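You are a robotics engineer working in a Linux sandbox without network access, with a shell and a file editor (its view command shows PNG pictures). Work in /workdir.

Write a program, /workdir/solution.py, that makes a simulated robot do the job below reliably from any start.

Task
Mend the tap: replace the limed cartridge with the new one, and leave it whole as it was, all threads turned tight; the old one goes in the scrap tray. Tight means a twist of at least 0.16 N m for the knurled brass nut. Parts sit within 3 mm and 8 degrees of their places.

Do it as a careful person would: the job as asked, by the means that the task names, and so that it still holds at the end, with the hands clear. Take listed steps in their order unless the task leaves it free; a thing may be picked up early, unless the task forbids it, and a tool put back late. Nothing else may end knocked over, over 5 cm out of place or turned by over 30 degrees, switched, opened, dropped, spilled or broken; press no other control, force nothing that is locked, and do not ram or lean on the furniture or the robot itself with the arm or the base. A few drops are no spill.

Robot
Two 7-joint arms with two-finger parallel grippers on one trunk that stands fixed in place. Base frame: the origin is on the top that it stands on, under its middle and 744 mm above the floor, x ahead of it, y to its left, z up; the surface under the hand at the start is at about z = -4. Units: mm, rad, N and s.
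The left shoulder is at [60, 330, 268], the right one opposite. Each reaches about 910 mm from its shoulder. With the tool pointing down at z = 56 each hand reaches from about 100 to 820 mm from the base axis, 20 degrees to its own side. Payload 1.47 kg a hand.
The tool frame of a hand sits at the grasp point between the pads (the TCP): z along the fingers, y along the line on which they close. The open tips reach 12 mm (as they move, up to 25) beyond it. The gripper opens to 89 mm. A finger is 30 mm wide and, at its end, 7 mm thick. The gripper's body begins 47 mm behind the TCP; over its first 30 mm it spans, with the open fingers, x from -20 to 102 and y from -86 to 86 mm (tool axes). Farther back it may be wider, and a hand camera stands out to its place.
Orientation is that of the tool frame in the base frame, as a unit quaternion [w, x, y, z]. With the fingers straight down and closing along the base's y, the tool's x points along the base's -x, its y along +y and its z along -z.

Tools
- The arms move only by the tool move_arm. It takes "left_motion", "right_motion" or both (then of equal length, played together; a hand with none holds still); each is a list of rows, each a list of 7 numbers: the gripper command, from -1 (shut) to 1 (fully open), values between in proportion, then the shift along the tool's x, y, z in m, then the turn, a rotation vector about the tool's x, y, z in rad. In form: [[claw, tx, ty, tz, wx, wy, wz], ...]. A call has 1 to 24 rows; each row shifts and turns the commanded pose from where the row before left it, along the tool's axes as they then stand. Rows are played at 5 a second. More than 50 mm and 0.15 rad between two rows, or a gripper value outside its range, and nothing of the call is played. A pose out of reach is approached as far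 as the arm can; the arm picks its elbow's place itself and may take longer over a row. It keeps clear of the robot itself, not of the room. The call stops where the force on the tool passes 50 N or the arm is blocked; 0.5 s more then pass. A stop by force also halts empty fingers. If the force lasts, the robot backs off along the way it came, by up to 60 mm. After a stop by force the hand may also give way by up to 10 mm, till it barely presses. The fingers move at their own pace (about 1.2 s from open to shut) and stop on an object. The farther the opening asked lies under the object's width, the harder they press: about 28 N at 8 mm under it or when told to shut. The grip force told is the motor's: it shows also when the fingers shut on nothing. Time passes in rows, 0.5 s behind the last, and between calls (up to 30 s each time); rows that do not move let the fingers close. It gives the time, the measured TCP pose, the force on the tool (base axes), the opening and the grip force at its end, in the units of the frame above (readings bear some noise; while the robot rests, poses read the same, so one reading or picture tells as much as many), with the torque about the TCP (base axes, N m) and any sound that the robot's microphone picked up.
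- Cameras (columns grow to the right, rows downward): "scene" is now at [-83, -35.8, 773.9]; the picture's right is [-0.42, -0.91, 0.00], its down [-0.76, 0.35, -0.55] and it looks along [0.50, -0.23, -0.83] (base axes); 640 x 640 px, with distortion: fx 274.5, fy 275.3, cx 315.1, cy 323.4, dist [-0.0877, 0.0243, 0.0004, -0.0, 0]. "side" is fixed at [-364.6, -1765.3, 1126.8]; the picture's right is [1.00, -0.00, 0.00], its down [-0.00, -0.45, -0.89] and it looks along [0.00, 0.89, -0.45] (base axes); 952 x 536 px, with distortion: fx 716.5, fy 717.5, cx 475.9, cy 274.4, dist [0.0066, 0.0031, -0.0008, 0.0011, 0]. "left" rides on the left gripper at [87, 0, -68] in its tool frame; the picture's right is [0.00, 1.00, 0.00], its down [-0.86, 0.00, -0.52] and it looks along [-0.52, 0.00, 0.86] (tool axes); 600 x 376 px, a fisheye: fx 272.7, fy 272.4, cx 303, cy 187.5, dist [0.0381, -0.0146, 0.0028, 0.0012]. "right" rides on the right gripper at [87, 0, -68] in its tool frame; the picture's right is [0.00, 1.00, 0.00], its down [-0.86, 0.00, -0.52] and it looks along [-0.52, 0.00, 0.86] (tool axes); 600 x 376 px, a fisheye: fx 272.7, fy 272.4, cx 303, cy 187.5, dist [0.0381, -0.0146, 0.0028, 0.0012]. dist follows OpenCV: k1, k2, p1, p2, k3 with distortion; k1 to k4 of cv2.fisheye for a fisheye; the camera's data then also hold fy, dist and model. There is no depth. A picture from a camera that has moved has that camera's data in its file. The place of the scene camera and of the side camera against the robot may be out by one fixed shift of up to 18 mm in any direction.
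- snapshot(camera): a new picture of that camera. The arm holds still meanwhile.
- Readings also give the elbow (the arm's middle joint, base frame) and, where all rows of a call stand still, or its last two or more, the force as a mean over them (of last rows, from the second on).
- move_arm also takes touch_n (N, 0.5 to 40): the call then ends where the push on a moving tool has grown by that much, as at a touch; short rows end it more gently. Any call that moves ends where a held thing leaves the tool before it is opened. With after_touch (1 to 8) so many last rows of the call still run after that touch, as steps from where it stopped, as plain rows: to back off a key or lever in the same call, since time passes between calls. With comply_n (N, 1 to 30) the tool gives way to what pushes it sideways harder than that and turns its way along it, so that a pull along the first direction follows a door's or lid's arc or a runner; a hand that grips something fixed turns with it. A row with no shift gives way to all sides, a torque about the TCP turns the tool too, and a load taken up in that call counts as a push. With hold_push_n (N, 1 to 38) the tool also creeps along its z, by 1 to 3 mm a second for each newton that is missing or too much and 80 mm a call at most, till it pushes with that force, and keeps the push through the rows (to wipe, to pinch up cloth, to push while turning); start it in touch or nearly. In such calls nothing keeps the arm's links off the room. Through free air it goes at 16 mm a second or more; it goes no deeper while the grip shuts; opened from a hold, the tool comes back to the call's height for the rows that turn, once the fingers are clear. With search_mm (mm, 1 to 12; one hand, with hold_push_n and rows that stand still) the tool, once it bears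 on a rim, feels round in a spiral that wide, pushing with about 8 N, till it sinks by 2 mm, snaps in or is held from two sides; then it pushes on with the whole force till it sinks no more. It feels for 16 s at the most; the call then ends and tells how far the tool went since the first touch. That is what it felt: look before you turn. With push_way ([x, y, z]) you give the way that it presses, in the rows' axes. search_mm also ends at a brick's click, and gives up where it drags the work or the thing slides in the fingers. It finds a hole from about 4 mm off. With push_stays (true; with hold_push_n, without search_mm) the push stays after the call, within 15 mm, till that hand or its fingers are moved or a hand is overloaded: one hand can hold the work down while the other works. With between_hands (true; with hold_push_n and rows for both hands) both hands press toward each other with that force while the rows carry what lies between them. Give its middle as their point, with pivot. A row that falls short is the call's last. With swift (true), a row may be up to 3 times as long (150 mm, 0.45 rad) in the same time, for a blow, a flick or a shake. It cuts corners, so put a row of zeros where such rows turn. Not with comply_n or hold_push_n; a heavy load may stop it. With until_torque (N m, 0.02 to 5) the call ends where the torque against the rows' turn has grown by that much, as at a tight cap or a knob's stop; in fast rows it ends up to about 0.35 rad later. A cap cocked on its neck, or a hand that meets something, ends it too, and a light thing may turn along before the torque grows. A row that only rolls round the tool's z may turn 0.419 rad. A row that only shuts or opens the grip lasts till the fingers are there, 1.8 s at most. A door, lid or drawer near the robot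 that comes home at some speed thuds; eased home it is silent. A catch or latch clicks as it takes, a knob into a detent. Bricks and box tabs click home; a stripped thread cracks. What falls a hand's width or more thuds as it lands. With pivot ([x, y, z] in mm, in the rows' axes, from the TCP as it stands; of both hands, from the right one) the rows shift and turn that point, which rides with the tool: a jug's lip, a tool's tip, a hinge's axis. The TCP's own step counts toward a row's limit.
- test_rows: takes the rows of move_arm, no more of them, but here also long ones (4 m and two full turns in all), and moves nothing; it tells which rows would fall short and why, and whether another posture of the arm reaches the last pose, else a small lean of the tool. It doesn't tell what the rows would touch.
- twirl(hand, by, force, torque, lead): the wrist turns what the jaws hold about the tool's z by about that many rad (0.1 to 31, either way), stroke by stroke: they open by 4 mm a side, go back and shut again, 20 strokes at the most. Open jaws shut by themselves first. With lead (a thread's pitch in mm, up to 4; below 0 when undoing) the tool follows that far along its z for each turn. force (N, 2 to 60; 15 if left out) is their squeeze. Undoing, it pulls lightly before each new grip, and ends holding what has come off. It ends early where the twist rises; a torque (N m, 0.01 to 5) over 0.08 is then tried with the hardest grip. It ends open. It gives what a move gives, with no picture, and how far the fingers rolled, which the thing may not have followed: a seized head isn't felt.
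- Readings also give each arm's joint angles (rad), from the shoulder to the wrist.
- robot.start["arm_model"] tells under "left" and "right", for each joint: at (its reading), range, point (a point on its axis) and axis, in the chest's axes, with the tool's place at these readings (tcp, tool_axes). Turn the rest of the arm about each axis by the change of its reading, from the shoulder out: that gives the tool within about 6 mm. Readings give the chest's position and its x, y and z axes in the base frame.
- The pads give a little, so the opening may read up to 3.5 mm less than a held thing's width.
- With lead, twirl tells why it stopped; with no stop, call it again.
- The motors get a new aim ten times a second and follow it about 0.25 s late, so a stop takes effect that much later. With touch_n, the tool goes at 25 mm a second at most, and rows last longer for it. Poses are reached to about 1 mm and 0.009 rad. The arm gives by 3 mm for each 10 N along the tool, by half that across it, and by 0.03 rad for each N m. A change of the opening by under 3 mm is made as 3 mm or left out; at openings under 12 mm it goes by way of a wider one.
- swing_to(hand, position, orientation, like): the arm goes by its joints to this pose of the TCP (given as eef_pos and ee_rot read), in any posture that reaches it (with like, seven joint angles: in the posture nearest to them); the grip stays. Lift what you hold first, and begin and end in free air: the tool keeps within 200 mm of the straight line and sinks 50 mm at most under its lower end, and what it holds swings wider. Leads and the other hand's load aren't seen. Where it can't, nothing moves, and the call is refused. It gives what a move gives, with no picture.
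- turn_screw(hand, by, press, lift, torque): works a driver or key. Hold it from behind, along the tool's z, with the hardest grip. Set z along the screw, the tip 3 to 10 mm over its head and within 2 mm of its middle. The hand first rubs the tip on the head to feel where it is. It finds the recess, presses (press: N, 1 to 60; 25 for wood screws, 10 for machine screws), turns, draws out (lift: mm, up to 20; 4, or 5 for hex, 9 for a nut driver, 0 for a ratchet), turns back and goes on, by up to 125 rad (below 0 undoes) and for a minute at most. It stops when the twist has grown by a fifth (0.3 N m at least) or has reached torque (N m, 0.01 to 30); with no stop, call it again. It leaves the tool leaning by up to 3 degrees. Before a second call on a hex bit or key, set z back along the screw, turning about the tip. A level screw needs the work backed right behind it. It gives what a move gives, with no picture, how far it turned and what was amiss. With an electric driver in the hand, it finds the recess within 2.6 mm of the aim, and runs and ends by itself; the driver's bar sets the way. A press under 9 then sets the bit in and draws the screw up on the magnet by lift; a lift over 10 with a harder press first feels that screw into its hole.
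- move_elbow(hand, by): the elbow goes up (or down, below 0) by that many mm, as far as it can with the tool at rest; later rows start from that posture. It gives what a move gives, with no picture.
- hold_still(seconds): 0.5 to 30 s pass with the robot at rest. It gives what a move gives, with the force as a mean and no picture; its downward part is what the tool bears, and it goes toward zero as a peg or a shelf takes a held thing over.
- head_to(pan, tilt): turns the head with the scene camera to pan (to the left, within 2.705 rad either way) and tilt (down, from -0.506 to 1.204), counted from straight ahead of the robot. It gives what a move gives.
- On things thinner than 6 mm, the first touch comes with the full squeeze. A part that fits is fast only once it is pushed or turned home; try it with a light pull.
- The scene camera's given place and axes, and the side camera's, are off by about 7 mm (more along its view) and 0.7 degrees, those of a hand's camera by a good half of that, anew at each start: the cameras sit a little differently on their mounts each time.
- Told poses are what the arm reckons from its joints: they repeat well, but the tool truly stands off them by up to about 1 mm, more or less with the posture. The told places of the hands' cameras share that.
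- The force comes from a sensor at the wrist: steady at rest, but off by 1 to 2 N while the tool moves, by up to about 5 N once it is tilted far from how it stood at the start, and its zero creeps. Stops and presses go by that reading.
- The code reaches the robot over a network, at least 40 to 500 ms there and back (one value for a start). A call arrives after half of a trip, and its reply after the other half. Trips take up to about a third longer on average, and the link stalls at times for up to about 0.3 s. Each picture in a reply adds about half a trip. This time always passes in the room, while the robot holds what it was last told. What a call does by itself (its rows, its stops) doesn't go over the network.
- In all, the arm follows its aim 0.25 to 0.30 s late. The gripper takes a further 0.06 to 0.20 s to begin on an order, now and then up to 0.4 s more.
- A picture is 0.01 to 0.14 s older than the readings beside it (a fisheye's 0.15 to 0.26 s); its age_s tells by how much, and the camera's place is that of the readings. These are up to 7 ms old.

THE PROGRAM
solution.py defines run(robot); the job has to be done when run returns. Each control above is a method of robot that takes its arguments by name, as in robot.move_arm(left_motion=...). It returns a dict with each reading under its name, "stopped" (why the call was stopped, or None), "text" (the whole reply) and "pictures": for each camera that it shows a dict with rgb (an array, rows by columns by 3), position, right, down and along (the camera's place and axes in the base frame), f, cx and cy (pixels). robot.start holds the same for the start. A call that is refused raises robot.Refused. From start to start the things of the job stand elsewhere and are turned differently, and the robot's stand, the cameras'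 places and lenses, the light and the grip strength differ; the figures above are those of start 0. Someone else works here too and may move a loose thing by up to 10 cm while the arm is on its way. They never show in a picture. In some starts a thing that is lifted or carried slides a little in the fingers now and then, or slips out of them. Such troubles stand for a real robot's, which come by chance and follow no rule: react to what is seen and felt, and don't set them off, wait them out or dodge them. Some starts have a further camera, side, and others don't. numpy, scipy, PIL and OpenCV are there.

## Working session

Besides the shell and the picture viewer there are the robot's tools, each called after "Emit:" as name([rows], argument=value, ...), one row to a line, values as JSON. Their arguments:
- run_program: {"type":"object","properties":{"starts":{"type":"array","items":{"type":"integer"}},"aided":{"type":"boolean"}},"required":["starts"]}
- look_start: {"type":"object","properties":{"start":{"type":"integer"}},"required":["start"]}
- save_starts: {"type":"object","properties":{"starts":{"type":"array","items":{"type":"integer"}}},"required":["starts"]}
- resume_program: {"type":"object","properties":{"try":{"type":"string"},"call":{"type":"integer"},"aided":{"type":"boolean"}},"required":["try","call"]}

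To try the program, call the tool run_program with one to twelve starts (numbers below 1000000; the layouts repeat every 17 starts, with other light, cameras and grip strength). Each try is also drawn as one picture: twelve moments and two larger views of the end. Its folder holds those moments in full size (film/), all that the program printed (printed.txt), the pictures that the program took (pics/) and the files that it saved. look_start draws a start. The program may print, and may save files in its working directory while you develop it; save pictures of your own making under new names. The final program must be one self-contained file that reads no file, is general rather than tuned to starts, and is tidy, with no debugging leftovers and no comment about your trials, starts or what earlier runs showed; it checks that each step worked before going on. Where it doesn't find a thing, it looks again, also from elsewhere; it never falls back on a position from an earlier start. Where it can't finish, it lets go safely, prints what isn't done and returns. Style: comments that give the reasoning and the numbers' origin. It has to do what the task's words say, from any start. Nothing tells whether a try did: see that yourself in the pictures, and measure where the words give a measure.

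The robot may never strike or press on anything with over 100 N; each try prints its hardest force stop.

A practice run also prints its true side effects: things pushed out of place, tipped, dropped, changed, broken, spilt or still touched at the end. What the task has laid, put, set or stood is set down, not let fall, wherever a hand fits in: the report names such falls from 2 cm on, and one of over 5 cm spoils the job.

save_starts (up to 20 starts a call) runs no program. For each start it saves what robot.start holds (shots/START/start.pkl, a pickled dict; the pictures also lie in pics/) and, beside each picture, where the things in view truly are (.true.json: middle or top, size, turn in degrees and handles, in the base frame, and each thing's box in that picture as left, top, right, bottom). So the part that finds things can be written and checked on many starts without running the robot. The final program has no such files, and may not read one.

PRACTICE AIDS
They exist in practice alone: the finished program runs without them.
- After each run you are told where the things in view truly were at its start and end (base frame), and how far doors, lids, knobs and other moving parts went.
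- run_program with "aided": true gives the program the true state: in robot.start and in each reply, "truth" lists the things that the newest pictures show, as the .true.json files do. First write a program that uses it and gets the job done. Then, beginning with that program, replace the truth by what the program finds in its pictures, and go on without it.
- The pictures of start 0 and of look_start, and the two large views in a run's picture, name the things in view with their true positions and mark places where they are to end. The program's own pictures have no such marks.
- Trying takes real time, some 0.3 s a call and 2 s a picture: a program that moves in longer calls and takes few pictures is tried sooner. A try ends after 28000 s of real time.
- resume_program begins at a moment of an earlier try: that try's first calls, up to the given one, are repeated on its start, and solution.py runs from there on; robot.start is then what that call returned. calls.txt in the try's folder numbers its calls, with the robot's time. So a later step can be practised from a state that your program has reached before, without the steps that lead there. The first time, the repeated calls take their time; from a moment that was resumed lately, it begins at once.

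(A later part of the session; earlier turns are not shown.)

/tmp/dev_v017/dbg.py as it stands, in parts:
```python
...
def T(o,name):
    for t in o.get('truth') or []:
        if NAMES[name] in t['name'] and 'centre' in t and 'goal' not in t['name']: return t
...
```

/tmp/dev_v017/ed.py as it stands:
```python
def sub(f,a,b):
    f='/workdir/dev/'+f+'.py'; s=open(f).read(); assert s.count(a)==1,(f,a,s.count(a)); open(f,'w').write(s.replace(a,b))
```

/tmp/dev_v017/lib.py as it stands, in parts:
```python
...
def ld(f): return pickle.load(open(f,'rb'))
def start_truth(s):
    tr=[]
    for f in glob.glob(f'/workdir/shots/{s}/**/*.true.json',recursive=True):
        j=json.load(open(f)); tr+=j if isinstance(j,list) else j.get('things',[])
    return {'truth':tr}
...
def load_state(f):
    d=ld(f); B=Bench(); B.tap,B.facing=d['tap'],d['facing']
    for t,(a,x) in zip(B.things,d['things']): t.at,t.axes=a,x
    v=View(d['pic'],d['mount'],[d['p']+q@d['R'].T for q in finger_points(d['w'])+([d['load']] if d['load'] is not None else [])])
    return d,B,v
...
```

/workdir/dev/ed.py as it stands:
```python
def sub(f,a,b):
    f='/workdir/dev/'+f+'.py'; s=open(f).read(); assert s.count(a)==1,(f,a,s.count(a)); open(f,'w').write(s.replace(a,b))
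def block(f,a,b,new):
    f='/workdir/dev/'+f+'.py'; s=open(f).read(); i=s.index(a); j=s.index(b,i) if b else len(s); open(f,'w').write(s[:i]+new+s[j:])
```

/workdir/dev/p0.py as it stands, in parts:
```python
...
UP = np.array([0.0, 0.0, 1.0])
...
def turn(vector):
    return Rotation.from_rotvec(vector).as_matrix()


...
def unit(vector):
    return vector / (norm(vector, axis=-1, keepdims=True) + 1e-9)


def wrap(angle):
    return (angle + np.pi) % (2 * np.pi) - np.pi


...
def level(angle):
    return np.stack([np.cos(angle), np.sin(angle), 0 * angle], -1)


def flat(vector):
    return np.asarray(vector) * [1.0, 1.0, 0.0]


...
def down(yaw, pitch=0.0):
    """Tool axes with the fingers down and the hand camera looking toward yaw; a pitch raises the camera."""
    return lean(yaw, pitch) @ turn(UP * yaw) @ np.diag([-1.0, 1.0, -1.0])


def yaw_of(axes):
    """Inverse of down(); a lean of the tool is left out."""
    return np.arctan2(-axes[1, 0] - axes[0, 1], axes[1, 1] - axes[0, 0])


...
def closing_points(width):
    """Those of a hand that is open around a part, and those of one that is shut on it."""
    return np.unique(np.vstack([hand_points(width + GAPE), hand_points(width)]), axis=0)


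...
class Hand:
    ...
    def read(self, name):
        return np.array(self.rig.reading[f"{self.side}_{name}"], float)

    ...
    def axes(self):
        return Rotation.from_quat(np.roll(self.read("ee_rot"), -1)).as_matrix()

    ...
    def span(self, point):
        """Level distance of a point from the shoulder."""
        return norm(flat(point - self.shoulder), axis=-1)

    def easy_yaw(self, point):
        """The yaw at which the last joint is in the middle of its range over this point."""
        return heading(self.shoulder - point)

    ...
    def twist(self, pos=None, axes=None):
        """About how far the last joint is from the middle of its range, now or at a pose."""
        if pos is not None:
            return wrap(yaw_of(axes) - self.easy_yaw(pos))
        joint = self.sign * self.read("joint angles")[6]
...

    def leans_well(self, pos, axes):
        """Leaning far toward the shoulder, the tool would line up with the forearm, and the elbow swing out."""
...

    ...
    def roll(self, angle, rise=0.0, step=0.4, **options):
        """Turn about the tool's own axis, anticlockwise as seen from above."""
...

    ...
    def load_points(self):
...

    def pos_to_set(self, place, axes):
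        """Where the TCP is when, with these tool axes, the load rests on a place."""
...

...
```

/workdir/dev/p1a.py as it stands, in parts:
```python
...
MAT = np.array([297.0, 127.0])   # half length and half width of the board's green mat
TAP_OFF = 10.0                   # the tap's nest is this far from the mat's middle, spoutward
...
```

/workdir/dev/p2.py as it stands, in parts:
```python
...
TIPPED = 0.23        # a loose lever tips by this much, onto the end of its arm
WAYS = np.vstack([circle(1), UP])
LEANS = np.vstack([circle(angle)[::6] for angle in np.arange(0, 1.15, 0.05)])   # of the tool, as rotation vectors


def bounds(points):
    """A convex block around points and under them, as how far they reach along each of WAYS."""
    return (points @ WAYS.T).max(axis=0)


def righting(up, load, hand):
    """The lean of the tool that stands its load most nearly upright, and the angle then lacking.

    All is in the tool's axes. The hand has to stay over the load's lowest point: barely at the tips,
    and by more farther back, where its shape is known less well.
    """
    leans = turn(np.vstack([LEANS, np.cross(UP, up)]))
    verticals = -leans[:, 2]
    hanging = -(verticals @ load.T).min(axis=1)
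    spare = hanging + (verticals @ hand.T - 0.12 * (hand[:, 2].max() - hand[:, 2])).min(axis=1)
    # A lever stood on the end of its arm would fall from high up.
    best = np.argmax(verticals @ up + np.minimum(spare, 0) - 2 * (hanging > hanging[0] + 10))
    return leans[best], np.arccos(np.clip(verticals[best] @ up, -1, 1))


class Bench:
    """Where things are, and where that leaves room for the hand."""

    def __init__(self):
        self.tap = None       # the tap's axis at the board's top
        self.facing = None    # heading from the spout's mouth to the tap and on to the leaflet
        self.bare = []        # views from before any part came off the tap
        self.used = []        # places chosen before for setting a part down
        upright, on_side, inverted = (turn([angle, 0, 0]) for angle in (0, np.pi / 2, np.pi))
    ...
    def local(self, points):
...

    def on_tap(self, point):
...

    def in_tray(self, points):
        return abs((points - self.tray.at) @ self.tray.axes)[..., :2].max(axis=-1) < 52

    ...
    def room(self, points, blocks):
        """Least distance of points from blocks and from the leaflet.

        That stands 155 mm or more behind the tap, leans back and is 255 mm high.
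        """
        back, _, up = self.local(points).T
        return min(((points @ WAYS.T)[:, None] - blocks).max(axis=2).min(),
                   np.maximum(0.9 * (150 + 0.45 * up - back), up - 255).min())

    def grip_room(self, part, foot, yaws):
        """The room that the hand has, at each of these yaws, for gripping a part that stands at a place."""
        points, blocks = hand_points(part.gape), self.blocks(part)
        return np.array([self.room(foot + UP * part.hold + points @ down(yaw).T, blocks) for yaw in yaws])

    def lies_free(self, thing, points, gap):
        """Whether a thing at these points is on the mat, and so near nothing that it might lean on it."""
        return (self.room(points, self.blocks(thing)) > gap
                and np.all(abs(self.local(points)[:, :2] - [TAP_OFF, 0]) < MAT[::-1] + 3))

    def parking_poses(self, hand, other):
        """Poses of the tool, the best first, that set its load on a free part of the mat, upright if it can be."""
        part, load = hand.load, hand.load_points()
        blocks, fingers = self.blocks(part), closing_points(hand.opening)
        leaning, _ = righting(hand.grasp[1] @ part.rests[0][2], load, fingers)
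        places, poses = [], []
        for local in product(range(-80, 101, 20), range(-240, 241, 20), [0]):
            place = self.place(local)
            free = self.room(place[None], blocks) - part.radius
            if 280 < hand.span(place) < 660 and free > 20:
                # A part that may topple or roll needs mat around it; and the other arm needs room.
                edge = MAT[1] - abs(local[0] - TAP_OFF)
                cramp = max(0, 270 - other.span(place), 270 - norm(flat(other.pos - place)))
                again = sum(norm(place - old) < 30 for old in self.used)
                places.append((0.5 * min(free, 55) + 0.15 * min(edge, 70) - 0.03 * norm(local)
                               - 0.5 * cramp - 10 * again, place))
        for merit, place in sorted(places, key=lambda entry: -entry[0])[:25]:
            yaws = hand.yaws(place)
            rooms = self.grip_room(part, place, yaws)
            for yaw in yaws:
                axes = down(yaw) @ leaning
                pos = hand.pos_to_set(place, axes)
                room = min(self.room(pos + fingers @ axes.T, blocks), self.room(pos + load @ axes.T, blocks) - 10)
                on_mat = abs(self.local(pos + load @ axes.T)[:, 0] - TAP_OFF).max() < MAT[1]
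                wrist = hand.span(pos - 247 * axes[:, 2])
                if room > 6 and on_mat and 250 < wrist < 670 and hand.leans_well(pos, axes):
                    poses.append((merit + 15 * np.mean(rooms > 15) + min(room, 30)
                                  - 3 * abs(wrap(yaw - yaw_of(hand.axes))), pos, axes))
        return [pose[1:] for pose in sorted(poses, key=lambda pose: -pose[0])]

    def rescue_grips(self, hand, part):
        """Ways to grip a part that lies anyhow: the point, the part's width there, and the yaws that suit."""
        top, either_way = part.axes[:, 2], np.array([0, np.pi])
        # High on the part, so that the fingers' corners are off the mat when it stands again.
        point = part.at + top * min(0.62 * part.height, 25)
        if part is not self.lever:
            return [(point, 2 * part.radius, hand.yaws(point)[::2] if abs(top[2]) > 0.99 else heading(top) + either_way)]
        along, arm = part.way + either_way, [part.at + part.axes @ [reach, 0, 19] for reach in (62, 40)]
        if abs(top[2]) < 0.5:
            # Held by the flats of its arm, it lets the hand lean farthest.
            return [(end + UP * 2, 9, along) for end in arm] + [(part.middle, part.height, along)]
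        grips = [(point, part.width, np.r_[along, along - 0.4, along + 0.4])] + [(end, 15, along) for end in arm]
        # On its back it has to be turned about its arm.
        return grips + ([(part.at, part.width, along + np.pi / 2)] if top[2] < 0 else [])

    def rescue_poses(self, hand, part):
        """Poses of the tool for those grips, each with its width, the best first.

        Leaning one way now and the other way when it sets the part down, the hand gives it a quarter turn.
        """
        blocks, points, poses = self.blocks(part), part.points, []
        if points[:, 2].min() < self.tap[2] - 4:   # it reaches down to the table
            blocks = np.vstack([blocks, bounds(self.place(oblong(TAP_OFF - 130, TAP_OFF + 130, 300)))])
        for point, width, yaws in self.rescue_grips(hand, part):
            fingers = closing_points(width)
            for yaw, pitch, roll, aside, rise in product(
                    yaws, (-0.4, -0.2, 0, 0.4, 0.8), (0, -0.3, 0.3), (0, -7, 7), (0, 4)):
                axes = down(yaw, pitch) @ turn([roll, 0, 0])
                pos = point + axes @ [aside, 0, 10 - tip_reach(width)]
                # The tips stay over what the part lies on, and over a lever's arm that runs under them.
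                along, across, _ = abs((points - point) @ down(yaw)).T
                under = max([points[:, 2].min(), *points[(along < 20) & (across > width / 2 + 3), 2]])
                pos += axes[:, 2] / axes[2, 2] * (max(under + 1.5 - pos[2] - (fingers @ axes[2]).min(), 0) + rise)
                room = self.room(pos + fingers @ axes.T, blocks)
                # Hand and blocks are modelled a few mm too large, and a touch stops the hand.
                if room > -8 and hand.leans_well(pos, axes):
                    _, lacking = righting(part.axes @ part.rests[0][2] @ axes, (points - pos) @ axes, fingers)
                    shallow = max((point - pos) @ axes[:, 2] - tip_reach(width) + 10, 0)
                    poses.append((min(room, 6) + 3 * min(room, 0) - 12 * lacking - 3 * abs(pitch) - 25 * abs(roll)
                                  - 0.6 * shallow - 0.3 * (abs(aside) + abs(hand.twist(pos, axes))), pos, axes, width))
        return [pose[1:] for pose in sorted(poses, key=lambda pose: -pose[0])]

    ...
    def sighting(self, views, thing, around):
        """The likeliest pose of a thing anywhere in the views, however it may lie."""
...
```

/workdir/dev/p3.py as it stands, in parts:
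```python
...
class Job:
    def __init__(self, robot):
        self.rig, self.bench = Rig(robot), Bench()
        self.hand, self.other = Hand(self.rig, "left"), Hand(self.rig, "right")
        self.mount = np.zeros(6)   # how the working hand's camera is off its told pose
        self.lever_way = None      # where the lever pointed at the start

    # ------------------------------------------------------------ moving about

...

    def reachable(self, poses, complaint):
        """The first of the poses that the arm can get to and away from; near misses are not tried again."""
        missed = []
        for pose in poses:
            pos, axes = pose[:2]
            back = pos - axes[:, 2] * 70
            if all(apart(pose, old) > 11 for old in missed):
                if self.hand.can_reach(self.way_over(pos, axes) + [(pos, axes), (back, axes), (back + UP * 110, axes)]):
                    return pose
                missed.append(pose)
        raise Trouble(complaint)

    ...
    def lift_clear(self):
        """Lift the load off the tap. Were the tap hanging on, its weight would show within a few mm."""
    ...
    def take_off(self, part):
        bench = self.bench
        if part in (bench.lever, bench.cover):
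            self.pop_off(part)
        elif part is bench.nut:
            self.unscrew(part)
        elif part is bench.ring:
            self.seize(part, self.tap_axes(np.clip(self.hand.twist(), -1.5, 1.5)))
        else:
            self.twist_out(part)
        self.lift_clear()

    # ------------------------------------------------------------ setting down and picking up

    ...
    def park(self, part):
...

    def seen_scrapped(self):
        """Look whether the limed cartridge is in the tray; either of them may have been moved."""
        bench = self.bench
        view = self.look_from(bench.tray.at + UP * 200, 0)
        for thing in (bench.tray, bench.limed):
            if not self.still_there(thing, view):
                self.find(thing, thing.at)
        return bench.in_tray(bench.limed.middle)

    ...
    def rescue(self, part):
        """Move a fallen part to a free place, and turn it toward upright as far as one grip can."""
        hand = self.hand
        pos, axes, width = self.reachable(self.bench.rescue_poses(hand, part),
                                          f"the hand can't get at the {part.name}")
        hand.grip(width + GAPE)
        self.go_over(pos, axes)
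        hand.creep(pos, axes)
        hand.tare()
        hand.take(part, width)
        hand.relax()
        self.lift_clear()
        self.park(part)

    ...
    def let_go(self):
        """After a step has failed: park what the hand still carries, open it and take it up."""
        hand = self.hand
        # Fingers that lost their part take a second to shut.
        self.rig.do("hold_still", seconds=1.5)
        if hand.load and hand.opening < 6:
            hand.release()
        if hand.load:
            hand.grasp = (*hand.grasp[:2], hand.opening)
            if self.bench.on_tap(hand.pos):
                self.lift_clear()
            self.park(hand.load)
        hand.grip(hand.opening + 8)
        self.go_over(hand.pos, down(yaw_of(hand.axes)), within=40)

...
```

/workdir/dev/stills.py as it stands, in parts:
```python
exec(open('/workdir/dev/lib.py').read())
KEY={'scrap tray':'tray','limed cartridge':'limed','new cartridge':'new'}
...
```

```bash
cd /workdir && cat > /tmp/t4.py <<'E'
exec(open('/workdir/dev/lib.py').read())
class R: pass
def hand(side,p,Rm,w):
    r=R(); r.reading={f'{side}_eef_pos':p,f'{side}_ee_rot':np.roll(Rotation.from_matrix(Rm).as_quat(),1),f'{side}_grip_width':w}; return Hand(r,side)
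d,B,_=load_state('runs/026_start24/018.pkl'); part=B.new
views=[load_state(f'runs/026_start24/{i:03d}.pkl')[2] for i in range(15,19)]
m,part.at,part.axes=B.sighting(views,part,np.array([600,150,20.]))
print(m,B.local(part.at),part.axes[:,2]@B.axes,B.facing,[(t.name,B.local(t.at).round()) for t in B.things])
h=hand('left',d['p'],d['R'],88); o=hand('right',[310,-430,380],d['R'],88)
P=B.rescue_poses(h,part)
for p,a,w in P[:8]: print(p,a[:,2],a[:,0],w, np.degrees(righting(part.axes@part.rests[0][2]@a,(part.points-p)@a,closing_points(w))[1]))
p,a,w=P[0]
h=hand('left',p,a,w); h.grasp=((part.at-p)@a,a.T@part.axes,w); h.load=part; part.at=None
Q=B.parking_poses(h,o)
for p,a in Q[:10]: print(p,B.local(p),a[:,2],h.twist(p,a),h.span(p),h.span(p-247*a[:,2]))
E
python /tmp/t4.py
```

```text
0.7906768434020499 [127.78 -85.88  15.  ] [-0.22  0.98  0.  ] 1.6199964170631551 [('lever', array([ 62., 139.,   7.])), ('cover', array([-81., 179.,   0.])), ('nut', array([ 59., 239.,   0.])), ('ring', array([  59., -120.,   -0.])), ('limed cartridge', array([ -45., -158.,    4.])), ('new cartridge', array([128., -86.,  15.])), ('scrap tray', array([ -51., -165.,    0.]))]
[584.54 142.85  43.01] [ 0.11  0.34 -0.94] [-0.95 -0.26 -0.2 ] 30 16.35543226614544
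[587.18 143.75  44.04] [ 0.28  0.38 -0.88] [-0.89 -0.24 -0.39] 30 10.244156043023946
[584.09 141.42  47.01] [ 0.11  0.34 -0.94] [-0.95 -0.26 -0.2 ] 30 16.35543226614544
[588.53 143.54  44.65] [-0.08  0.29 -0.96] [-0.96 -0.26  0.  ] 30 26.974642535609423
[588.2  144.74  40.65] [-0.08  0.29 -0.96] [-0.96 -0.26  0.  ] 30 26.974642535609423
[577.76 140.55  43.01] [ 0.11  0.34 -0.94] [-0.95 -0.26 -0.2 ] 30 16.35543226614544
[591.31 145.15  43.01] [ 0.11  0.34 -0.94] [-0.95 -0.26 -0.2 ] 30 19.166317649308017
[580.09 140.86  44.04] [ 0.28  0.38 -0.88] [0.89 0.24 0.39] 30 25.836959844681928
[273.87 -73.82  45.91] [-85.73 262.07  37.79] [ 0.84  0.3  -0.45] 1.4230198362982218 456.95548861375903 477.120024909448
```

```bash
cd /workdir && python - <<'E'
exec(open('dev/ed.py').read())
block('p2',"    def parking_poses(","    def rescue_grips(",'''    def free_places(self, hand, other):
        """Places on the mat where a hand could set its load down, each with its merit, the best first."""
        blocks, places = self.blocks(hand.load), []
        for local in product(range(-80, 101, 20), range(-240, 241, 20), [0]):
            place = self.place(local)
            free = self.room(place[None], blocks) - hand.load.radius
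            if 280 < hand.span(place) < 660 and free > 20:
                # A part that may topple or roll needs mat around it; and the other arm needs room.
                edge = MAT[1] - abs(local[0] - TAP_OFF)
                cramp = max(0, 270 - other.span(place), 270 - norm(flat(other.pos - place)))
                again = sum(norm(place - old) < 30 for old in self.used)
                places.append((0.5 * min(free, 55) + 0.15 * min(edge, 70) - 0.03 * norm(local)
                               - 0.5 * cramp - 10 * again, place))
        return best_first(places)

    def parking_poses(self, hand, other):
        """Poses of the tool, the best first, that set its load on the mat: upright or, failing that, as it lay."""
        part, load, held = hand.load, hand.load_points(), hand.grasp[1]
        blocks, fingers = self.blocks(part), closing_points(hand.opening)
        upright, _ = righting(held @ part.rests[0][2], load, fingers)
        as_it_lay = down(yaw_of(part.axes @ held.T)).T @ part.axes @ held.T
        places = self.free_places(hand, other)
        for leaning, first in product((upright, as_it_lay), range(0, len(places), 25)):
            poses = []
            for merit, place in places[first:first + 25]:
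                yaws = hand.yaws(place)
                merit += 15 * np.mean(self.grip_room(part, place, yaws) > 15)
                for yaw in yaws:
                    axes = down(yaw) @ leaning
                    pos = hand.pos_to_set(place, axes)
                    points = pos + load @ axes.T
                    room = min(self.room(pos + fingers @ axes.T, blocks), self.room(points, blocks) - 10)
                    if room > 6 and self.on_mat(points) and hand.suits(pos, axes):
                        poses.append((merit + min(room, 30) - 3 * abs(wrap(yaw - yaw_of(hand.axes))), pos, axes))
            yield from (pose[1:] for pose in best_first(poses))

''')
sub('p2','''        return (self.room(points, self.blocks(thing)) > gap
                and np.all(abs(self.local(points)[:, :2] - [TAP_OFF, 0]) < MAT[::-1] + 3))
''','''        return self.on_mat(points) and self.room(points, self.blocks(thing)) > gap
''')
sub('p2','''    def in_tray(self, points):''','''    def on_mat(self, points):
        return np.all(abs(self.local(points)[:, :2] - [TAP_OFF, 0]) < MAT[::-1] + 3)

    def in_tray(self, points):''')
sub('p2',"        return [pose[1:] for pose in sorted(poses, key=lambda pose: -pose[0])]\n","        return [pose[1:] for pose in best_first(poses)]\n")
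sub('p2','''def bounds(points):''','''def best_first(entries):
    return sorted(entries, key=lambda entry: -entry[0])


def bounds(points):''')
E
grep -n "leans_well" dev/p*.py
```

```text
dev/p0.py:179:    def leans_well(self, pos, axes):
dev/p2.py:190:                if room > -8 and hand.leans_well(pos, axes):
```

```bash
cd /workdir && python - <<'E'
exec(open('dev/ed.py').read())
sub('p2','''                    if room > 6 and self.on_mat(points) and hand.suits(pos, axes):
''','''                    wrist = hand.span(pos - 247 * axes[:, 2])
                    if room > 6 and self.on_mat(points) and 250 < wrist < 670 and hand.leans_well(pos, axes):
''')
E
sed -i 's/^Q=B.parking_poses(h,o)/import itertools; t=time.time(); Q=list(itertools.islice(B.parking_poses(h,o),30)); print(time.time()-t)/; s/Q\[:10\]/Q/' /tmp/t4.py; python /tmp/t4.py | tail -31
```

```text
0.7906768434020499 [127.78 -85.88  15.  ] [-0.22  0.98  0.  ] 1.6199964170631551 [('lever', array([ 62., 139.,   7.])), ('cover', array([-81., 179.,   0.])), ('nut', array([ 59., 239.,   0.])), ('ring', array([  59., -120.,   -0.])), ('limed cartridge', array([ -45., -158.,    4.])), ('new cartridge', array([128., -86.,  15.])), ('scrap tray', array([ -51., -165.,    0.]))]
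[584.54 142.85  43.01] [ 0.11  0.34 -0.94] [-0.95 -0.26 -0.2 ] 30 16.35543226614544
[587.18 143.75  44.04] [ 0.28  0.38 -0.88] [-0.89 -0.24 -0.39] 30 10.244156043023946
[584.09 141.42  47.01] [ 0.11  0.34 -0.94] [-0.95 -0.26 -0.2 ] 30 16.35543226614544
[588.53 143.54  44.65] [-0.08  0.29 -0.96] [-0.96 -0.26  0.  ] 30 26.974642535609423
[588.2  144.74  40.65] [-0.08  0.29 -0.96] [-0.96 -0.26  0.  ] 30 26.974642535609423
[577.76 140.55  43.01] [ 0.11  0.34 -0.94] [-0.95 -0.26 -0.2 ] 30 16.35543226614544
[591.31 145.15  43.01] [ 0.11  0.34 -0.94] [-0.95 -0.26 -0.2 ] 30 19.166317649308017
[580.09 140.86  44.04] [ 0.28  0.38 -0.88] [0.89 0.24 0.39] 30 25.836959844681928
1.5851590633392334
[273.87 -73.82  45.91] [-85.73 262.07  37.79] [ 0.84  0.3  -0.45] 1.4230198362982218 456.95548861375903 477.120024909448
[322.7    7.2   43.01] [ -7.21 209.31  34.89] [ 0.23 -0.27 -0.94] 2.1881538478208578 416.18603599487426 329.4492133661211
[478.3  120.63  43.01] [98.43 48.32 34.89] [ 0.03  0.35 -0.94] -2.169407577085653 467.76583333704485 505.7183496379836
```

```bash
cd /workdir && cat >> /tmp/t4.py <<'E'
pl=B.free_places(h,o); print(len(pl),[B.local(p)[:2].round().astype(int).tolist() for m,p in pl])
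load=h.load_points(); blocks=B.blocks(part); fingers=closing_points(30)
a0=P[0][1]; L=down(yaw_of(a0)).T@a0
for m,place in pl[:12]:
    out=[]
    for yaw in h.yaws(place)[::3]:
        axes=down(yaw)@L; pos=h.pos_to_set(place,axes); pts=pos+load@axes.T
        out.append((round(B.room(pos+fingers@axes.T,blocks)),round(B.room(pts,blocks)),int(B.on_mat(pts)),int(h.leans_well(pos,axes))))
    print(B.local(place).round(),out)
E
python /tmp/t4.py | tail -13
```

```text
21 [[0, 200], [-40, 100], [100, 0], [-60, 100], [-80, 100], [100, 80], [-20, 200], [100, -20], [100, -80], [100, 20], [-60, 120], [-20, 180], [0, 180], [100, 40], [100, -60], [100, -40], [100, 60], [100, -160], [100, 100], [100, 180], [-80, 240]]
[  0. 200.   0.] [(-11, 13, 1, 1), (-1, 11, 1, 1), (0, 20, 1, 1), (-3, 7, 1, 1), (-5, 8, 1, 1), (1, 10, 1, 1), (-5, 11, 1, 1), (0, 12, 1, 1)]
[-40. 100.   0.] [(6, -1, 1, 1), (-1, 5, 1, 1), (2, 16, 1, 1), (-3, -2, 1, 1), (-9, -2, 1, 1), (-28, 2, 1, 1), (-14, 7, 1, 1), (0, 25, 1, 1)]
[100.   0.   0.] [(-11, 17, 1, 1), (-19, 10, 0, 1), (-18, 8, 0, 1), (-1, 11, 1, 1), (-10, 23, 1, 1), (-8, 15, 1, 1), (-27, 7, 1, 1), (-25, 8, 1, 1)]
[-60. 100.   0.] [(11, 0, 1, 1), (2, 1, 1, 1), (2, 16, 1, 1), (2, 13, 1, 1), (-9, 11, 1, 1), (-11, 2, 1, 1), (-12, 4, 1, 1), (2, 18, 1, 1)]
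[-80. 100.   0.] [(13, 4, 1, 1), (14, 5, 1, 1), (2, 14, 1, 1), (3, 29, 1, 1), (-2, 17, 1, 1), (-11, 14, 1, 1), (-2, 6, 1, 1), (-7, 16, 0, 1)]
[100.  80.   0.] [(10, 16, 1, 1), (10, 12, 0, 1), (-2, 10, 1, 1), (1, 6, 0, 1), (-10, 20, 1, 1), (-8, 13, 1, 1), (-25, 14, 1, 1), (-28, 12, 1, 1)]
[-20. 200.   0.] [(-11, 6, 1, 1), (-12, 13, 1, 1), (5, 13, 1, 1), (-2, 0, 1, 1), (-5, 5, 1, 1), (2, 4, 1, 1), (-3, 4, 1, 1), (-1, 10, 1, 1)]
[100. -20.   0.] [(-2, 21, 1, 1), (-21, 11, 0, 1), (-1, 3, 0, 1), (-2, 6, 1, 1), (-10, 24, 1, 1), (-7, 21, 1, 1), (-27, 8, 1, 1), (-25, 1, 1, 1)]
[100. -80.   0.] [(-9, 15, 1, 1), (7, 6, 0, 1), (17, 10, 0, 1), (-3, 4, 1, 1), (-10, 12, 1, 1), (-7, 12, 1, 1), (-28, 5, 1, 1), (-23, 5, 1, 1)]
[100.  20.   0.] [(-7, 17, 1, 1), (-7, 4, 0, 1), (-21, 7, 0, 1), (0, 13, 1, 1), (-10, 26, 1, 1), (-8, 14, 1, 1), (-27, 1, 1, 1), (-26, 2, 1, 1)]
[-60. 120.   0.] [(11, -1, 1, 1), (9, 0, 1, 1), (10, 5, 1, 1), (7, 7, 1, 1), (-1, 8, 1, 1), (-6, -4, 1, 1), (-1, -2, 1, 1), (-6, 3, 1, 1)]
[-20. 180.   0.] [(-13, -1, 1, 1), (2, -2, 1, 1), (-6, -1, 1, 1), (-2, -3, 1, 1), (-3, 14, 1, 1), (4, 5, 1, 1), (0, 0, 1, 1), (-1, -4, 1, 1)]
```

```bash
cd /workdir && cat > /tmp/lay.py <<'E'
exec(open('/workdir/dev/lib.py').read())
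out=[]
for s in range(97):
    o=start_truth(s)
    if not o['truth']: continue
    g=lambda n:next((t for t in o['truth'] if n in t['name'] and 'centre' in t and 'goal' not in t['name']),None)
    c,b,n,tr,lf=g('cover'),g('board'),g('new cart'),g('scrap tray'),g('leaflet')
    if not all((c,b,n,tr)): continue
    B=Bench(); B.tap=np.array(c['centre'])-[0,0,92]; B.facing=np.radians(b['yaw']+90)
    others={t['name']:(B.local(np.array(t['centre'])).round().tolist(),t.get('size')) for t in o['truth'] if 'centre' in t and not any(k in t['name'] for k in ('tap','cartridge','tray'))}
    near=sorted((max(abs(v[0][0]-10)-130,abs(v[0][1])-300),k,v) for k,v in others.items())[:1]
    out.append((s,B.tap,B.facing,np.array(n['centre']),np.array(tr['centre']),np.radians(tr['yaw'])))
    if s<51: print(s,B.tap.round()[:2],round(np.degrees(B.facing)),'new',B.local(n['centre']).round(),'tray',B.local(tr['centre']).round()[:2],'leaf',lf and B.local(lf['centre']).round()[:2],near and near[0][:2])
pickle.dump(out,open('/tmp/lay.pkl','wb')); print(len(out),lf)
E
python /tmp/lay.py
```

```text
0 [ 266. -102.] 14 new [  71. -194.   39.] tray [ -50. -166.] leaf [262. -33.] (321.0, 'red t-shirt')
1 [ 249. -154.] 10 new [ 119. -143.   39.] tray [   9. -146.] leaf [284. -75.] []
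2 [ 281. -133.] 12 new [  75. -163.   39.] tray [ -51. -164.] leaf [272. 106.] (320.0, 'red t-shirt')
3 [403. 175.] -55 new [100. -61.  39.] tray [ -51. -165.] leaf [274.  52.] []
4 [296. -18.] 10 new [90.  3. 39.] tray [ -32. -137.] leaf [288.  33.] []
5 [249.  -1.] 32 new [121. -95.  39.] tray [ -50. -165.] leaf [292. -35.] []
6 [367. 163.] -59 new [106.  -4.  39.] tray [ -15. -188.] leaf [291.  25.] []
7 [532.  24.] 93 new [ 136. -102.   39.] tray [ -51. -165.] leaf [295. -78.] []
8 [ 268. -191.] -1 new [ 124. -110.   39.] tray [ -49. -165.] leaf [302. 112.] []
9 [425. 193.] -57 new [136. -88.  39.] tray [ -56. -127.] leaf [296. -62.] []
10 [233. -93.] 4 new [90. 30. 39.] tray [  15. -163.] leaf [294. -79.] []
11 [288. -34.] 8 new [  90. -190.   39.] tray [ -52. -165.] leaf [289.  67.] []
12 [ 303. -128.] -8 new [139. -69.  39.] tray [ -50. -166.] leaf [283. -14.] []
14 [377. 167.] -47 new [ 103. -108.   39.] tray [ -12. -161.] leaf [277. -17.] []
15 [415. 200.] -50 new [40. 89. 39.] tray [ -51. -165.] leaf [264. -68.] []
16 [247. -83.] 1 new [  73. -197.   39.] tray [ -38. -149.] leaf [ 277. -112.] (320.0, 'red t-shirt')
17 [ 266. -102.] 14 new [  71. -194.   39.] tray [ -50. -166.] leaf [262. -33.] (321.0, 'red t-shirt')
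18 [ 249. -154.] 10 new [ 119. -143.   39.] tray [   9. -146.] leaf [284. -75.] []
19 [ 281. -133.] 12 new [  75. -163.   39.] tray [ -51. -164.] leaf [272. 106.] []
20 [ 311. -176.] -10 new [ 99. -63.  39.] tray [ -50. -165.] leaf [274.  50.] (321.0, 'red t-shirt')
21 [ 371. -157.] 10 new [90.  3. 39.] tray [ -33. -138.] leaf None (321.0, 'red t-shirt')
22 [249.  -1.] 32 new [121. -95.  39.] tray [ -50. -165.] leaf [292. -35.] []
23 [367. 163.] -59 new [106.  -4.  39.] tray [ -15. -188.] leaf [291.  25.] []
25 [ 268. -191.] -1 new [ 124. -110.   39.] tray [ -49. -165.] leaf [302. 112.] []
26 [425. 193.] -57 new [136. -88.  39.] tray [ -56. -127.] leaf [296. -62.] []
27 [233. -93.] 4 new [90. 30. 39.] tray [  15. -163.] leaf [294. -79.] []
28 [288. -34.] 8 new [  90. -190.   39.] tray [ -52. -165.] leaf [289.  67.] []
29 [374. 194.] -53 new [139. -68.  39.] tray [ -51. -164.] leaf [283. -14.] []
30 [257. -84.] 5 new [  79. -107.   39.] tray [ -22. -143.] leaf [282. -21.] []
31 [377. 167.] -47 new [ 103. -108.   39.] tray [ -12. -161.] leaf [277. -17.] []
32 [415. 200.] -50 new [40. 89. 39.] tray [ -51. -165.] leaf [264. -68.] []
33 [247. -83.] 1 new [  73. -197.   39.] tray [ -38. -149.] leaf [ 277. -112.] []
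34 [ 266. -102.] 14 new [  71. -194.   39.] tray [ -50. -166.] leaf [262. -33.] (321.0, 'red t-shirt')
35 [ 249. -154.] 10 new [ 119. -143.   39.] tray [   9. -146.] leaf [284. -75.] (321.0, 'red t-shirt')
36 [ 281. -133.] 12 new [  75. -163.   39.] tray [ -51. -164.] leaf [272. 106.] []
37 [403. 175.] -55 new [100. -61.  39.] tray [ -51. -165.] leaf [274.  52.] []
38 [296. -18.] 10 new [90.  3. 39.] tray [ -32. -137.] leaf [288.  33.] []
39 [249.  -1.] 32 new [121. -95.  39.] tray [ -50. -165.] leaf [292. -35.] (321.0, 'red t-shirt')
42 [ 268. -191.] -1 new [ 124. -110.   39.] tray [ -49. -165.] leaf [302. 112.] []
43 [425. 193.] -57 new [136. -88.  39.] tray [ -56. -127.] leaf [296. -62.] []
45 [288. -34.] 8 new [  90. -190.   39.] tray [ -52. -165.] leaf [289.  67.] []
46 [ 303. -128.] -8 new [139. -69.  39.] tray [ -50. -166.] leaf [283. -14.] (321.0, 'red t-shirt')
47 [257. -84.] 5 new [  79. -107.   39.] tray [ -22. -143.] leaf [282. -21.] []
48 [377. 167.] -47 new [ 103. -108.   39.] tray [ -12. -161.] leaf [277. -17.] []
49 [415. 200.] -50 new [40. 90. 39.] tray [ -51. -165.] leaf [264. -68.] []
80 {'name': 'tap leaflet', 'centre': [565.0, 73.0, 129.0], 'size': [420.0, 193.0, 265.0], 'yaw': -87.0, 'tilt': 0, 'foot_top_z': [-3.0, 262.0], 'box': [744, 209, 918, 369]}
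```

```bash
cd /workdir && cat > dev/mc.py <<'E'
import sys
exec(open('/workdir/dev/lib.py').read())
for f in sys.argv[4:]: exec(open(f).read())
class R: pass
def hand(side,p,Rm,w):
    r=R(); r.reading={f'{side}_eef_pos':p,f'{side}_ee_rot':np.roll(Rotation.from_matrix(Rm).as_quat(),1),f'{side}_grip_width':w}; return Hand(r,side)
def reach(h,p,a):
    w=p-247*a[:,2]; return 215<h.span(w)<690 and norm(w[:2])>175
def first(h,P):
    for q in P:
        if reach(h,*q[:2]): return q
def grab(B,side,part,p,a,w):
    h=hand(side,p,a,w); h.grasp=((part.at-p)@a,a.T@part.axes,w); h.load=part; part.at=None; return h
def settle(B,h,p,a):
    part=h.load; ax=a@h.grasp[1]; at=p+a@h.grasp[0]; mid=at+ax@part.shape.middle
    lim={'new cartridge':0.45,'limed cartridge':0.45,'lever':0.6}.get(part.name,0.7)
    ang=lambda r:np.arccos(np.clip((ax@r[2])[2],-1,1))
    if ang(part.rests[0])<lim: u=ax@part.rests[0][2]
    elif part is B.lever: u=ax@min(part.rests[2:],key=ang)[2]
    elif ax[2,2]<-0.75 and len(part.rests)>2: u=-ax[:,2]
    else: u=unit(UP-ax[:,2]*ax[2,2])
    c=np.cross(u,UP); ax=turn(unit(c)*np.arctan2(norm(c),u[2]))@ax
    part.axes=ax; part.at=mid-ax@part.shape.middle; part.at[2]+=B.tap[2]-part.points[:,2].min(); B.used.append(flat(p)+UP*B.tap[2])
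def setup(L,upto):
    s,tap,facing,new,tray,ty=L; B=Bench(); B.tap,B.facing=tap.copy(),facing
    for p in B.things[:5]: p.at=tap+UP*p.seat
    B.lever.axes=turn(UP*(facing+np.pi)); B.new.at=new-UP*39; B.tray.at=flat(tray)+UP*tap[2]; B.tray.axes=turn(UP*ty)
    ends=B.place([[0,-170,0],[0,170,0]]); hs=sorted((hand(x,[310,430*(1 if x=='left' else -1),380],down(0),88) for x in ('left','right')),key=lambda h:h.span(ends).max())
    side,o=hs[0].side,hs[1]
    for part in B.things[:upto]:
        e=hs[0].easy_yaw(tap); tw=wrap(B.lever.way-e)
        h=grab(B,side,part,part.at+UP*part.hold,down(e+(min(tw,wrap(tw+np.pi),key=abs) if part is B.lever else 0)),part.width)
        q=first(h,B.parking_poses(h,o)); settle(B,h,*q)
    if upto==4: B.limed.at=B.tray.at+UP*4
    return B,side,o
if __name__=='__main__':
  name,N,half=sys.argv[1],int(sys.argv[2]),int(sys.argv[3]); rng=np.random.default_rng(1)
  Ls=[L for L in ld('/tmp/lay.pkl') if L[0]<17 or L[0] in (20,21,29,30)][half::2]; res=[]
  for L in Ls:
    B,side,o=setup(L,min(4,['lever','cover','nut','ring','limed','new'].index(name))); part=getattr(B,name); home=part.at.copy(); used=list(B.used); line=[]
    rng=np.random.default_rng(L[0])
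    for k in range(N):
        while 1:
            src=home if name=='new' else B.place([rng.uniform(-80,100),rng.uniform(-200,200),0])
            mid=flat(src+(B.tap-src)*max(rng.uniform(-1,0.7),0))+level(rng.uniform(0,6.3))*rng.uniform(20,80)
            part.axes=turn(UP*rng.uniform(0,6.3))@part.rests[rng.integers(1+(name=='lever'),len(part.rests))]; part.at=mid-part.axes@part.shape.middle; part.at[2]+=B.tap[2]-part.points[:,2].min()
            if abs(B.local(mid)[0]-10)<125 and ((part.points@WAYS.T)[:,None]-B.blocks(part)).max(2).min()>0: break
        B.used=list(used); st='5'; worst=99; t=time.time()
        for i in range(5):
            h=hand(side,part.at,down(0),88); q=first(h,B.rescue_poses(h,part))
            if q is None: st=f'G{i}'; break
            r1=B.room(q[0]+closing_points(q[2])@q[1].T,B.blocks(part))
            h=grab(B,side,part,*q); q=first(h,B.parking_poses(h,o))
            if q is None: st=f'P{i}'; break
            worst=min(worst,r1,B.room(q[0]+closing_points(h.opening)@q[1].T,B.blocks(part))); settle(B,h,*q)
            if part.axes[2,2]>0.9: st=f'ok{i+1}'; break
        res.append(st); line.append(f'{st}({worst:.0f},{time.time()-t:.0f}s)')
    print(L[0],side[0],' '.join(f'{int(B.local(t.at)[0])},{int(B.local(t.at)[1])}' for t in B.things[:4] if t is not part and not B.on_tap(t.at)),'|',*line,flush=True)
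  import collections; print(collections.Counter(res))
E
export OMP_NUM_THREADS=1 OPENBLAS_NUM_THREADS=1; time (python dev/mc.py new 8 0 > /tmp/m0 & python dev/mc.py new 8 1 > /tmp/m1; wait); cat /tmp/m0 /tmp/m1
```

```text
0 r 42,140 60,240 79,-120 -59,200 | ok2(2,2s) ok1(6,1s) ok1(7,1s) ok2(20,2s) ok1(12,1s) ok2(8,2s) ok1(22,1s) ok1(10,1s)
2 r 42,139 59,239 60,-239 -60,199 | ok1(-4,1s) ok1(5,1s) ok1(7,1s) ok1(1,1s) ok1(5,1s) ok2(1,2s) ok2(5,2s) ok1(4,1s)
4 r 22,139 60,-240 60,220 79,-160 | ok2(5,2s) ok4(6,4s) ok1(7,1s) ok1(0,1s) ok2(4,2s) ok1(1,1s) ok2(2,2s) ok4(6,4s)
6 l 42,139 59,240 -79,200 -80,120 | ok2(5,2s) ok2(6,2s) ok2(2,2s) ok1(0,1s) ok1(2,1s) ok1(6,1s) ok1(3,1s) ok1(3,1s)
8 r 22,139 59,220 60,-240 -80,200 | ok2(5,2s) ok1(9,1s) ok1(3,1s) ok2(10,2s) ok2(5,2s) ok1(3,1s) ok1(10,1s) ok2(9,2s)
10 r 2,139 60,220 80,120 -40,100 | ok1(-5,1s) ok1(-2,1s) ok1(3,1s) ok2(4,1s) ok1(0,1s) ok1(0,1s) ok1(8,1s) ok2(4,1s)
12 r 22,140 59,220 -80,200 79,-219 | ok1(2,1s) ok1(1,1s) ok2(8,2s) ok1(6,1s) ok1(6,1s) ok2(12,2s) ok2(10,2s) ok1(6,1s)
15 l -37,160 60,199 59,-239 60,-119 | ok1(9,1s) ok1(7,1s) ok1(6,1s) ok1(7,1s) ok2(6,2s) ok1(5,1s) ok1(9,1s) ok2(8,2s)
20 r 22,139 60,220 60,-240 -79,200 | ok2(4,2s) ok2(7,2s) ok1(6,1s) ok2(5,2s) ok1(6,1s) ok1(6,1s) ok1(9,1s) ok2(6,2s)
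29 l 42,139 60,240 -79,200 60,-240 | ok2(4,2s) ok2(5,2s) ok2(5,2s) ok2(4,2s) ok2(7,2s) ok1(5,1s) ok1(-1,1s) ok2(5,2s)
Counter({'ok1': 46, 'ok2': 32, 'ok4': 2})
1 r 42,140 60,240 -39,200 100,120 | ok2(5,2s) ok2(2,2s) ok1(5,1s) ok2(5,2s) ok3(-5,3s) ok2(5,2s) ok2(1,2s) ok1(-5,1s)
3 l 42,139 60,240 -80,199 59,-240 | ok1(1,1s) ok2(5,2s) ok2(10,2s) ok2(8,2s) ok2(5,2s) ok2(11,2s) ok1(5,1s) ok1(5,1s)
5 r 61,117 60,-240 -19,120 80,-160 | ok1(6,1s) ok1(2,1s) ok1(7,1s) ok1(6,1s) ok2(6,2s) ok2(4,2s) ok2(-1,2s) ok1(0,1s)
7 l 62,140 60,240 -80,180 60,-140 | ok1(6,1s) 5(5,9s) ok1(5,1s) 5(4,9s) ok1(-4,1s) 5(7,9s) 5(4,9s) 5(7,9s)
9 l 42,140 60,-240 60,220 -79,200 | ok2(7,2s) ok1(1,1s) ok1(5,1s) ok2(4,2s) ok2(5,2s) ok1(8,1s) ok1(8,1s) ok2(6,2s)
11 r 22,139 59,219 79,-119 80,119 | ok1(0,1s) ok2(8,2s) ok1(9,1s) ok2(9,2s) ok2(3,2s) ok1(-4,1s) ok2(4,2s) ok2(-1,2s)
14 l 62,139 -80,180 60,240 80,-240 | ok1(0,1s) ok1(7,1s) ok2(3,2s) ok1(8,1s) ok1(5,1s) ok1(1,1s) ok1(8,1s) ok1(2,1s)
16 r 2,139 60,220 80,120 80,-120 | ok1(-0,1s) ok1(16,1s) ok1(11,1s) ok1(8,1s) ok1(2,1s) ok1(5,1s) ok1(6,1s) ok3(-3,3s)
21 r 62,139 -79,180 60,240 60,-240 | ok2(4,2s) ok2(5,2s) ok2(8,2s) ok2(6,2s) ok1(-1,1s) ok2(-1,2s) ok1(-2,1s) ok1(4,1s)
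30 r 22,140 60,220 80,-240 80,120 | ok2(-1,2s) ok1(7,1s) ok1(1,1s) ok2(2,2s) ok2(11,2s) ok2(2,2s) ok1(9,1s) ok2(6,2s)
Counter({'ok1': 40, 'ok2': 33, '5': 5, 'ok3': 2})
real	3m16.536s
user	5m54.988s
sys	0m0.125s
```

```bash
cd /workdir && python - <<'E'
exec(open('dev/ed.py').read())
block('p2',"def righting(","class Bench:",'''def righting(up, load, hand, goal=0.0):
    """The lean of the tool that brings its load's tilt nearest to a goal, and the angle then lacking.

    All is in the tool's axes. The hand has to stay over the load's lowest point: barely at the tips,
    and by more farther back, where its shape is known less well.
    """
    vectors = np.vstack([LEANS, np.cross(UP, up)])
    verticals = -turn(vectors)[:, 2]
    lacking = abs(np.arccos(np.clip(verticals @ up, -1, 1)) - goal)
    hanging = -(verticals @ load.T).min(axis=1)
    spare = hanging + (verticals @ hand.T - 0.12 * (hand[:, 2].max() - hand[:, 2])).min(axis=1)
    # A lever stood on the end of its arm would fall from high up.
    best = np.argmin(lacking + 0.1 * norm(vectors, axis=1) - np.minimum(spare, 0) + 2 * (hanging > hanging[0] + HANG))
    return turn(vectors[best]), lacking[best]


''')
sub('p2','''        upright, _ = righting(held @ part.rests[0][2], load, fingers)
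        as_it_lay = down(yaw_of(part.axes @ held.T)).T @ part.axes @ held.T
        places = self.free_places(hand, other)
        for leaning, first in product((upright, as_it_lay), range(0, len(places), 25)):
''','''        upright, lacking = righting(held @ part.rests[0][2], load, fingers)
        on_side, _ = righting(held @ part.rests[0][2], load, fingers, np.pi / 2)
        places = self.free_places(hand, other)
        for leaning, first in product([upright, on_side] if lacking < STANDS else [on_side], range(0, len(places), 25)):
''')
sub('p2',"upright or, failing that, as it lay.","upright or, failing that, on its side.")
sub('p2',"WAYS = np","STANDS = 0.4         # tilt from which a part drops back upright; a cartridge topples at about 0.5\nHANG=10\nWAYS = np")
sub('p2',"- 12 * lacking - 3","- 8 * lacking - 8 * (lacking > STANDS) - 3")
E
export OMP_NUM_THREADS=1 OPENBLAS_NUM_THREADS=1; cat > dev/mc.sh <<'E'
export OMP_NUM_THREADS=1 OPENBLAS_NUM_THREADS=1; cd /workdir; n=$1; k=$2; shift; shift
python dev/mc.py $n $k 0 "$@" > /tmp/m0 & python dev/mc.py $n $k 1 "$@" > /tmp/m1; wait; cat /tmp/m0 /tmp/m1 | grep -E 'Counter| (5|[GP][0-9]|ok[345])\('
E
time bash dev/mc.sh new 8
```

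```text
15 l -37,160 60,199 59,-239 60,-119 | ok1(9,1s) ok1(7,1s) ok1(11,1s) ok1(7,1s) ok1(7,1s) ok1(5,1s) ok1(9,1s) ok3(7,3s)
Counter({'ok1': 65, 'ok2': 14, 'ok3': 1})
7 l 62,140 60,240 -80,180 60,-140 | ok1(6,1s) 5(5,9s) ok1(5,1s) 5(4,9s) ok1(-4,1s) 5(7,9s) 5(6,8s) 5(7,9s)
Counter({'ok1': 53, 'ok2': 22, '5': 5})
real	2m56.241s
user	5m5.432s
sys	0m0.095s
```

```bash
cd /workdir && python - <<'E'
exec(open('dev/ed.py').read())
sub('p2',"HANG=10\n","")
block('p2',"    hanging = -(verticals @ load.T)","    return turn(vectors[best])",'''    heights = verticals @ load.T
    spare = (verticals @ hand.T - 0.12 * (hand[:, 2].max() - hand[:, 2])).min(axis=1) - heights.min(axis=1)
    on_end = np.ptp(heights, axis=1) > np.ptp(load @ up) + 20   # so a lever would fall from high up
    best = np.argmin(lacking + 0.1 * norm(vectors, axis=1) - np.minimum(spare, 0) + 2 * on_end)
''')
sub('p2',"np.arange(0, 1.15, 0.05)","np.arange(0, 1.25, 0.05)")
E
cat > /tmp/v1.py <<'E'
_rg=Bench.rescue_grips
def rg(s,hand,part):
    g=_rg(s,hand,part)
    if part is s.new: g=[(part.at+part.axes[:,2]*55,18,g[0][2])]
    return g
Bench.rescue_grips=rg
E
time bash dev/mc.sh new 8 /tmp/v1.py
```

```text
2 r 42,139 59,239 60,-239 -60,199 | ok1(2,1s) ok1(8,1s) ok1(19,1s) ok1(6,1s) ok1(6,1s) G0(99,0s) ok1(10,1s) ok1(-7,1s)
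Counter({'ok1': 67, 'ok2': 12, 'G0': 1})
1 r 42,140 60,240 -39,200 100,120 | ok1(4,1s) ok1(6,1s) ok1(11,1s) ok2(2,2s) G0(99,0s) ok1(1,1s) ok1(3,1s) ok1(4,1s)
Counter({'ok1': 57, 'ok2': 22, 'G0': 1})
real	2m29.646s
user	4m43.276s
sys	0m0.199s
```

```bash
cd /workdir && cp dev/p2.py /tmp/p2.bak && sed -i 's/if room > 6 and self.on_mat/if room > -2 and self.on_mat/' dev/p2.py && bash dev/mc.sh new 8; cat > /tmp/v2.py <<'E'
_rg=Bench.rescue_grips
def rg(s,hand,part):
    g=_rg(s,hand,part)
    if part is s.new: g+=[(part.at+part.axes[:,2]*55,18,g[0][2])]
    return g
Bench.rescue_grips=rg
E
bash dev/mc.sh new 8 /tmp/v2.py
```

```text
15 l -37,160 60,199 59,-239 60,-119 | ok1(6,1s) ok1(6,1s) ok1(6,1s) ok1(6,1s) ok1(7,1s) ok1(5,1s) ok1(6,1s) ok3(7,4s)
Counter({'ok1': 67, 'ok2': 12, 'ok3': 1})
Counter({'ok1': 60, 'ok2': 20})
15 l -37,160 60,199 59,-239 60,-119 | ok1(6,1s) ok1(10,1s) ok1(6,1s) ok1(6,1s) ok1(7,1s) ok1(10,1s) ok1(6,1s) ok3(7,4s)
Counter({'ok1': 67, 'ok2': 12, 'ok3': 1})
Counter({'ok1': 60, 'ok2': 20})
```

```bash
cd /workdir && python - <<'E'
exec(open('dev/ed.py').read())
sub('p2',"if room > -2 and self.on_mat","if room > 0 and self.on_mat")
block('p2','''        """Least distance of points from blocks''',"    def grip_room",'''        """Least distance of points from blocks and from the leaflet.

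        That leans back and is 255 mm high. Its foot is 155 to 205 mm behind the tap, so a point
        in this band may well be clear of it, and counts as only a little short of room.
        """
        back, _, up = self.local(points).T
        leaflet = np.maximum(0.9 * (150 + 0.45 * up - back), up - 255).min()
        return min(((points @ WAYS.T)[:, None] - blocks).max(axis=2).min(), max(leaflet, leaflet / 5))

''')
sub('p2','''                    _, lacking = righting(part.axes @ part.rests[0][2] @ axes, (points - pos) @ axes, fingers)
''','''                    _, lacking = righting(part.axes @ part.rests[0][2] @ axes, (points - pos) @ axes, fingers)
                    lacking *= part is not self.limed   # which may lie in the tray
''')
sub('p3','''    def reachable(self, poses, complaint):
        """The first of the poses that the arm can get to and away from; near misses are not tried again."""
        missed = []
''','''    def reachable(self, poses, complaint, missed=()):
        """The first of the poses that the arm can get to and away from, and that is near none that failed."""
''')
sub('p3',"                missed.append(pose)\n","                missed = [*missed, pose]\n")
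sub('p3','''f"the hand can't get at the {part.name}")
''','''f"the hand can't get at the {part.name}", self.rescues)
        self.rescues.append((pos, axes))
''')
sub('p3','''        self.lever_way = None      # where the lever pointed at the start
''','''        self.lever_way = None      # where the lever pointed at the start
        self.rescues = []          # poses in which a fallen part was reached for
''')
sub('p3','''        self.lift_clear()
        self.park(part)
''','''        self.lift_clear()
        self.put_away(part)
''')
sub('p3',"            self.park(hand.load)\n","            self.put_away(hand.load)\n")
sub('p3','''    def seen_scrapped(self):''','''    def put_away(self, part):
        (self.scrap if part is self.bench.limed else self.park)(part)

    def seen_scrapped(self):''')
E
time bash dev/mc.sh lever 5; bash dev/mc.sh cover 4
```

```text
0 r  | 5(15,6s) 5(16,7s) 5(8,7s) 5(15,7s) 5(6,6s)
2 r  | 5(-0,6s) 5(6,6s) 5(9,6s) 5(7,6s) 5(15,6s)
4 r  | 5(28,7s) 5(-2,6s) 5(35,6s) 5(24,6s) 5(9,6s)
6 l  | 5(33,6s) 5(36,6s) 5(38,6s) 5(4,6s) 5(38,6s)
8 r  | 5(38,6s) 5(38,6s) 5(8,6s) 5(32,6s) 5(3,6s)
10 r  | 5(2,6s) 5(6,6s) 5(14,6s) 5(31,6s) 5(32,6s)
12 r  | 5(12,6s) 5(32,6s) 5(6,7s) 5(9,6s) 5(17,6s)
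15 l  | 5(15,7s) 5(21,7s) 5(5,6s) 5(3,6s) 5(7,6s)
20 r  | 5(15,6s) 5(13,7s) 5(21,6s) 5(11,6s) 5(31,6s)
29 l  | 5(16,6s) 5(-0,6s) 5(21,6s) 5(32,6s) 5(6,6s)
Counter({'5': 50})
1 r  | 5(43,6s) 5(6,6s) 5(15,7s) 5(15,7s) 5(14,7s)
3 l  | 5(7,6s) 5(29,6s) 5(6,6s) 5(50,6s) 5(15,6s)
5 r  | 5(20,6s) 5(19,6s) 5(2,6s) 5(40,6s) 5(19,6s)
7 l  | 5(31,6s) 5(22,6s) 5(5,6s) 5(7,6s) 5(7,6s)
9 l  | 5(22,6s) 5(38,6s) 5(13,6s) 5(37,6s) 5(41,6s)
11 r  | 5(38,6s) 5(44,6s) 5(6,6s) 5(35,6s) 5(10,6s)
14 l  | 5(9,6s) 5(32,6s) 5(6,6s) 5(23,6s) 5(15,6s)
16 r  | 5(19,6s) 5(13,6s) 5(21,6s) 5(28,6s) 5(32,6s)
21 r  | 5(-1,6s) 5(26,6s) 5(38,6s) 5(8,6s) 5(20,6s)
30 r  | 5(38,6s) 5(39,6s) 5(6,6s) 5(35,6s) 5(3,6s)
Counter({'5': 50})
0 r 42,140 | ok2(5,2s) ok2(0,2s) ok2(2,2s) ok3(2,3s)
Counter({'ok2': 27, 'ok1': 12, 'ok3': 1})
Counter({'ok2': 23, 'ok1': 17})
real	5m10.744s
user	10m11.837s
sys	0m0.106s
```

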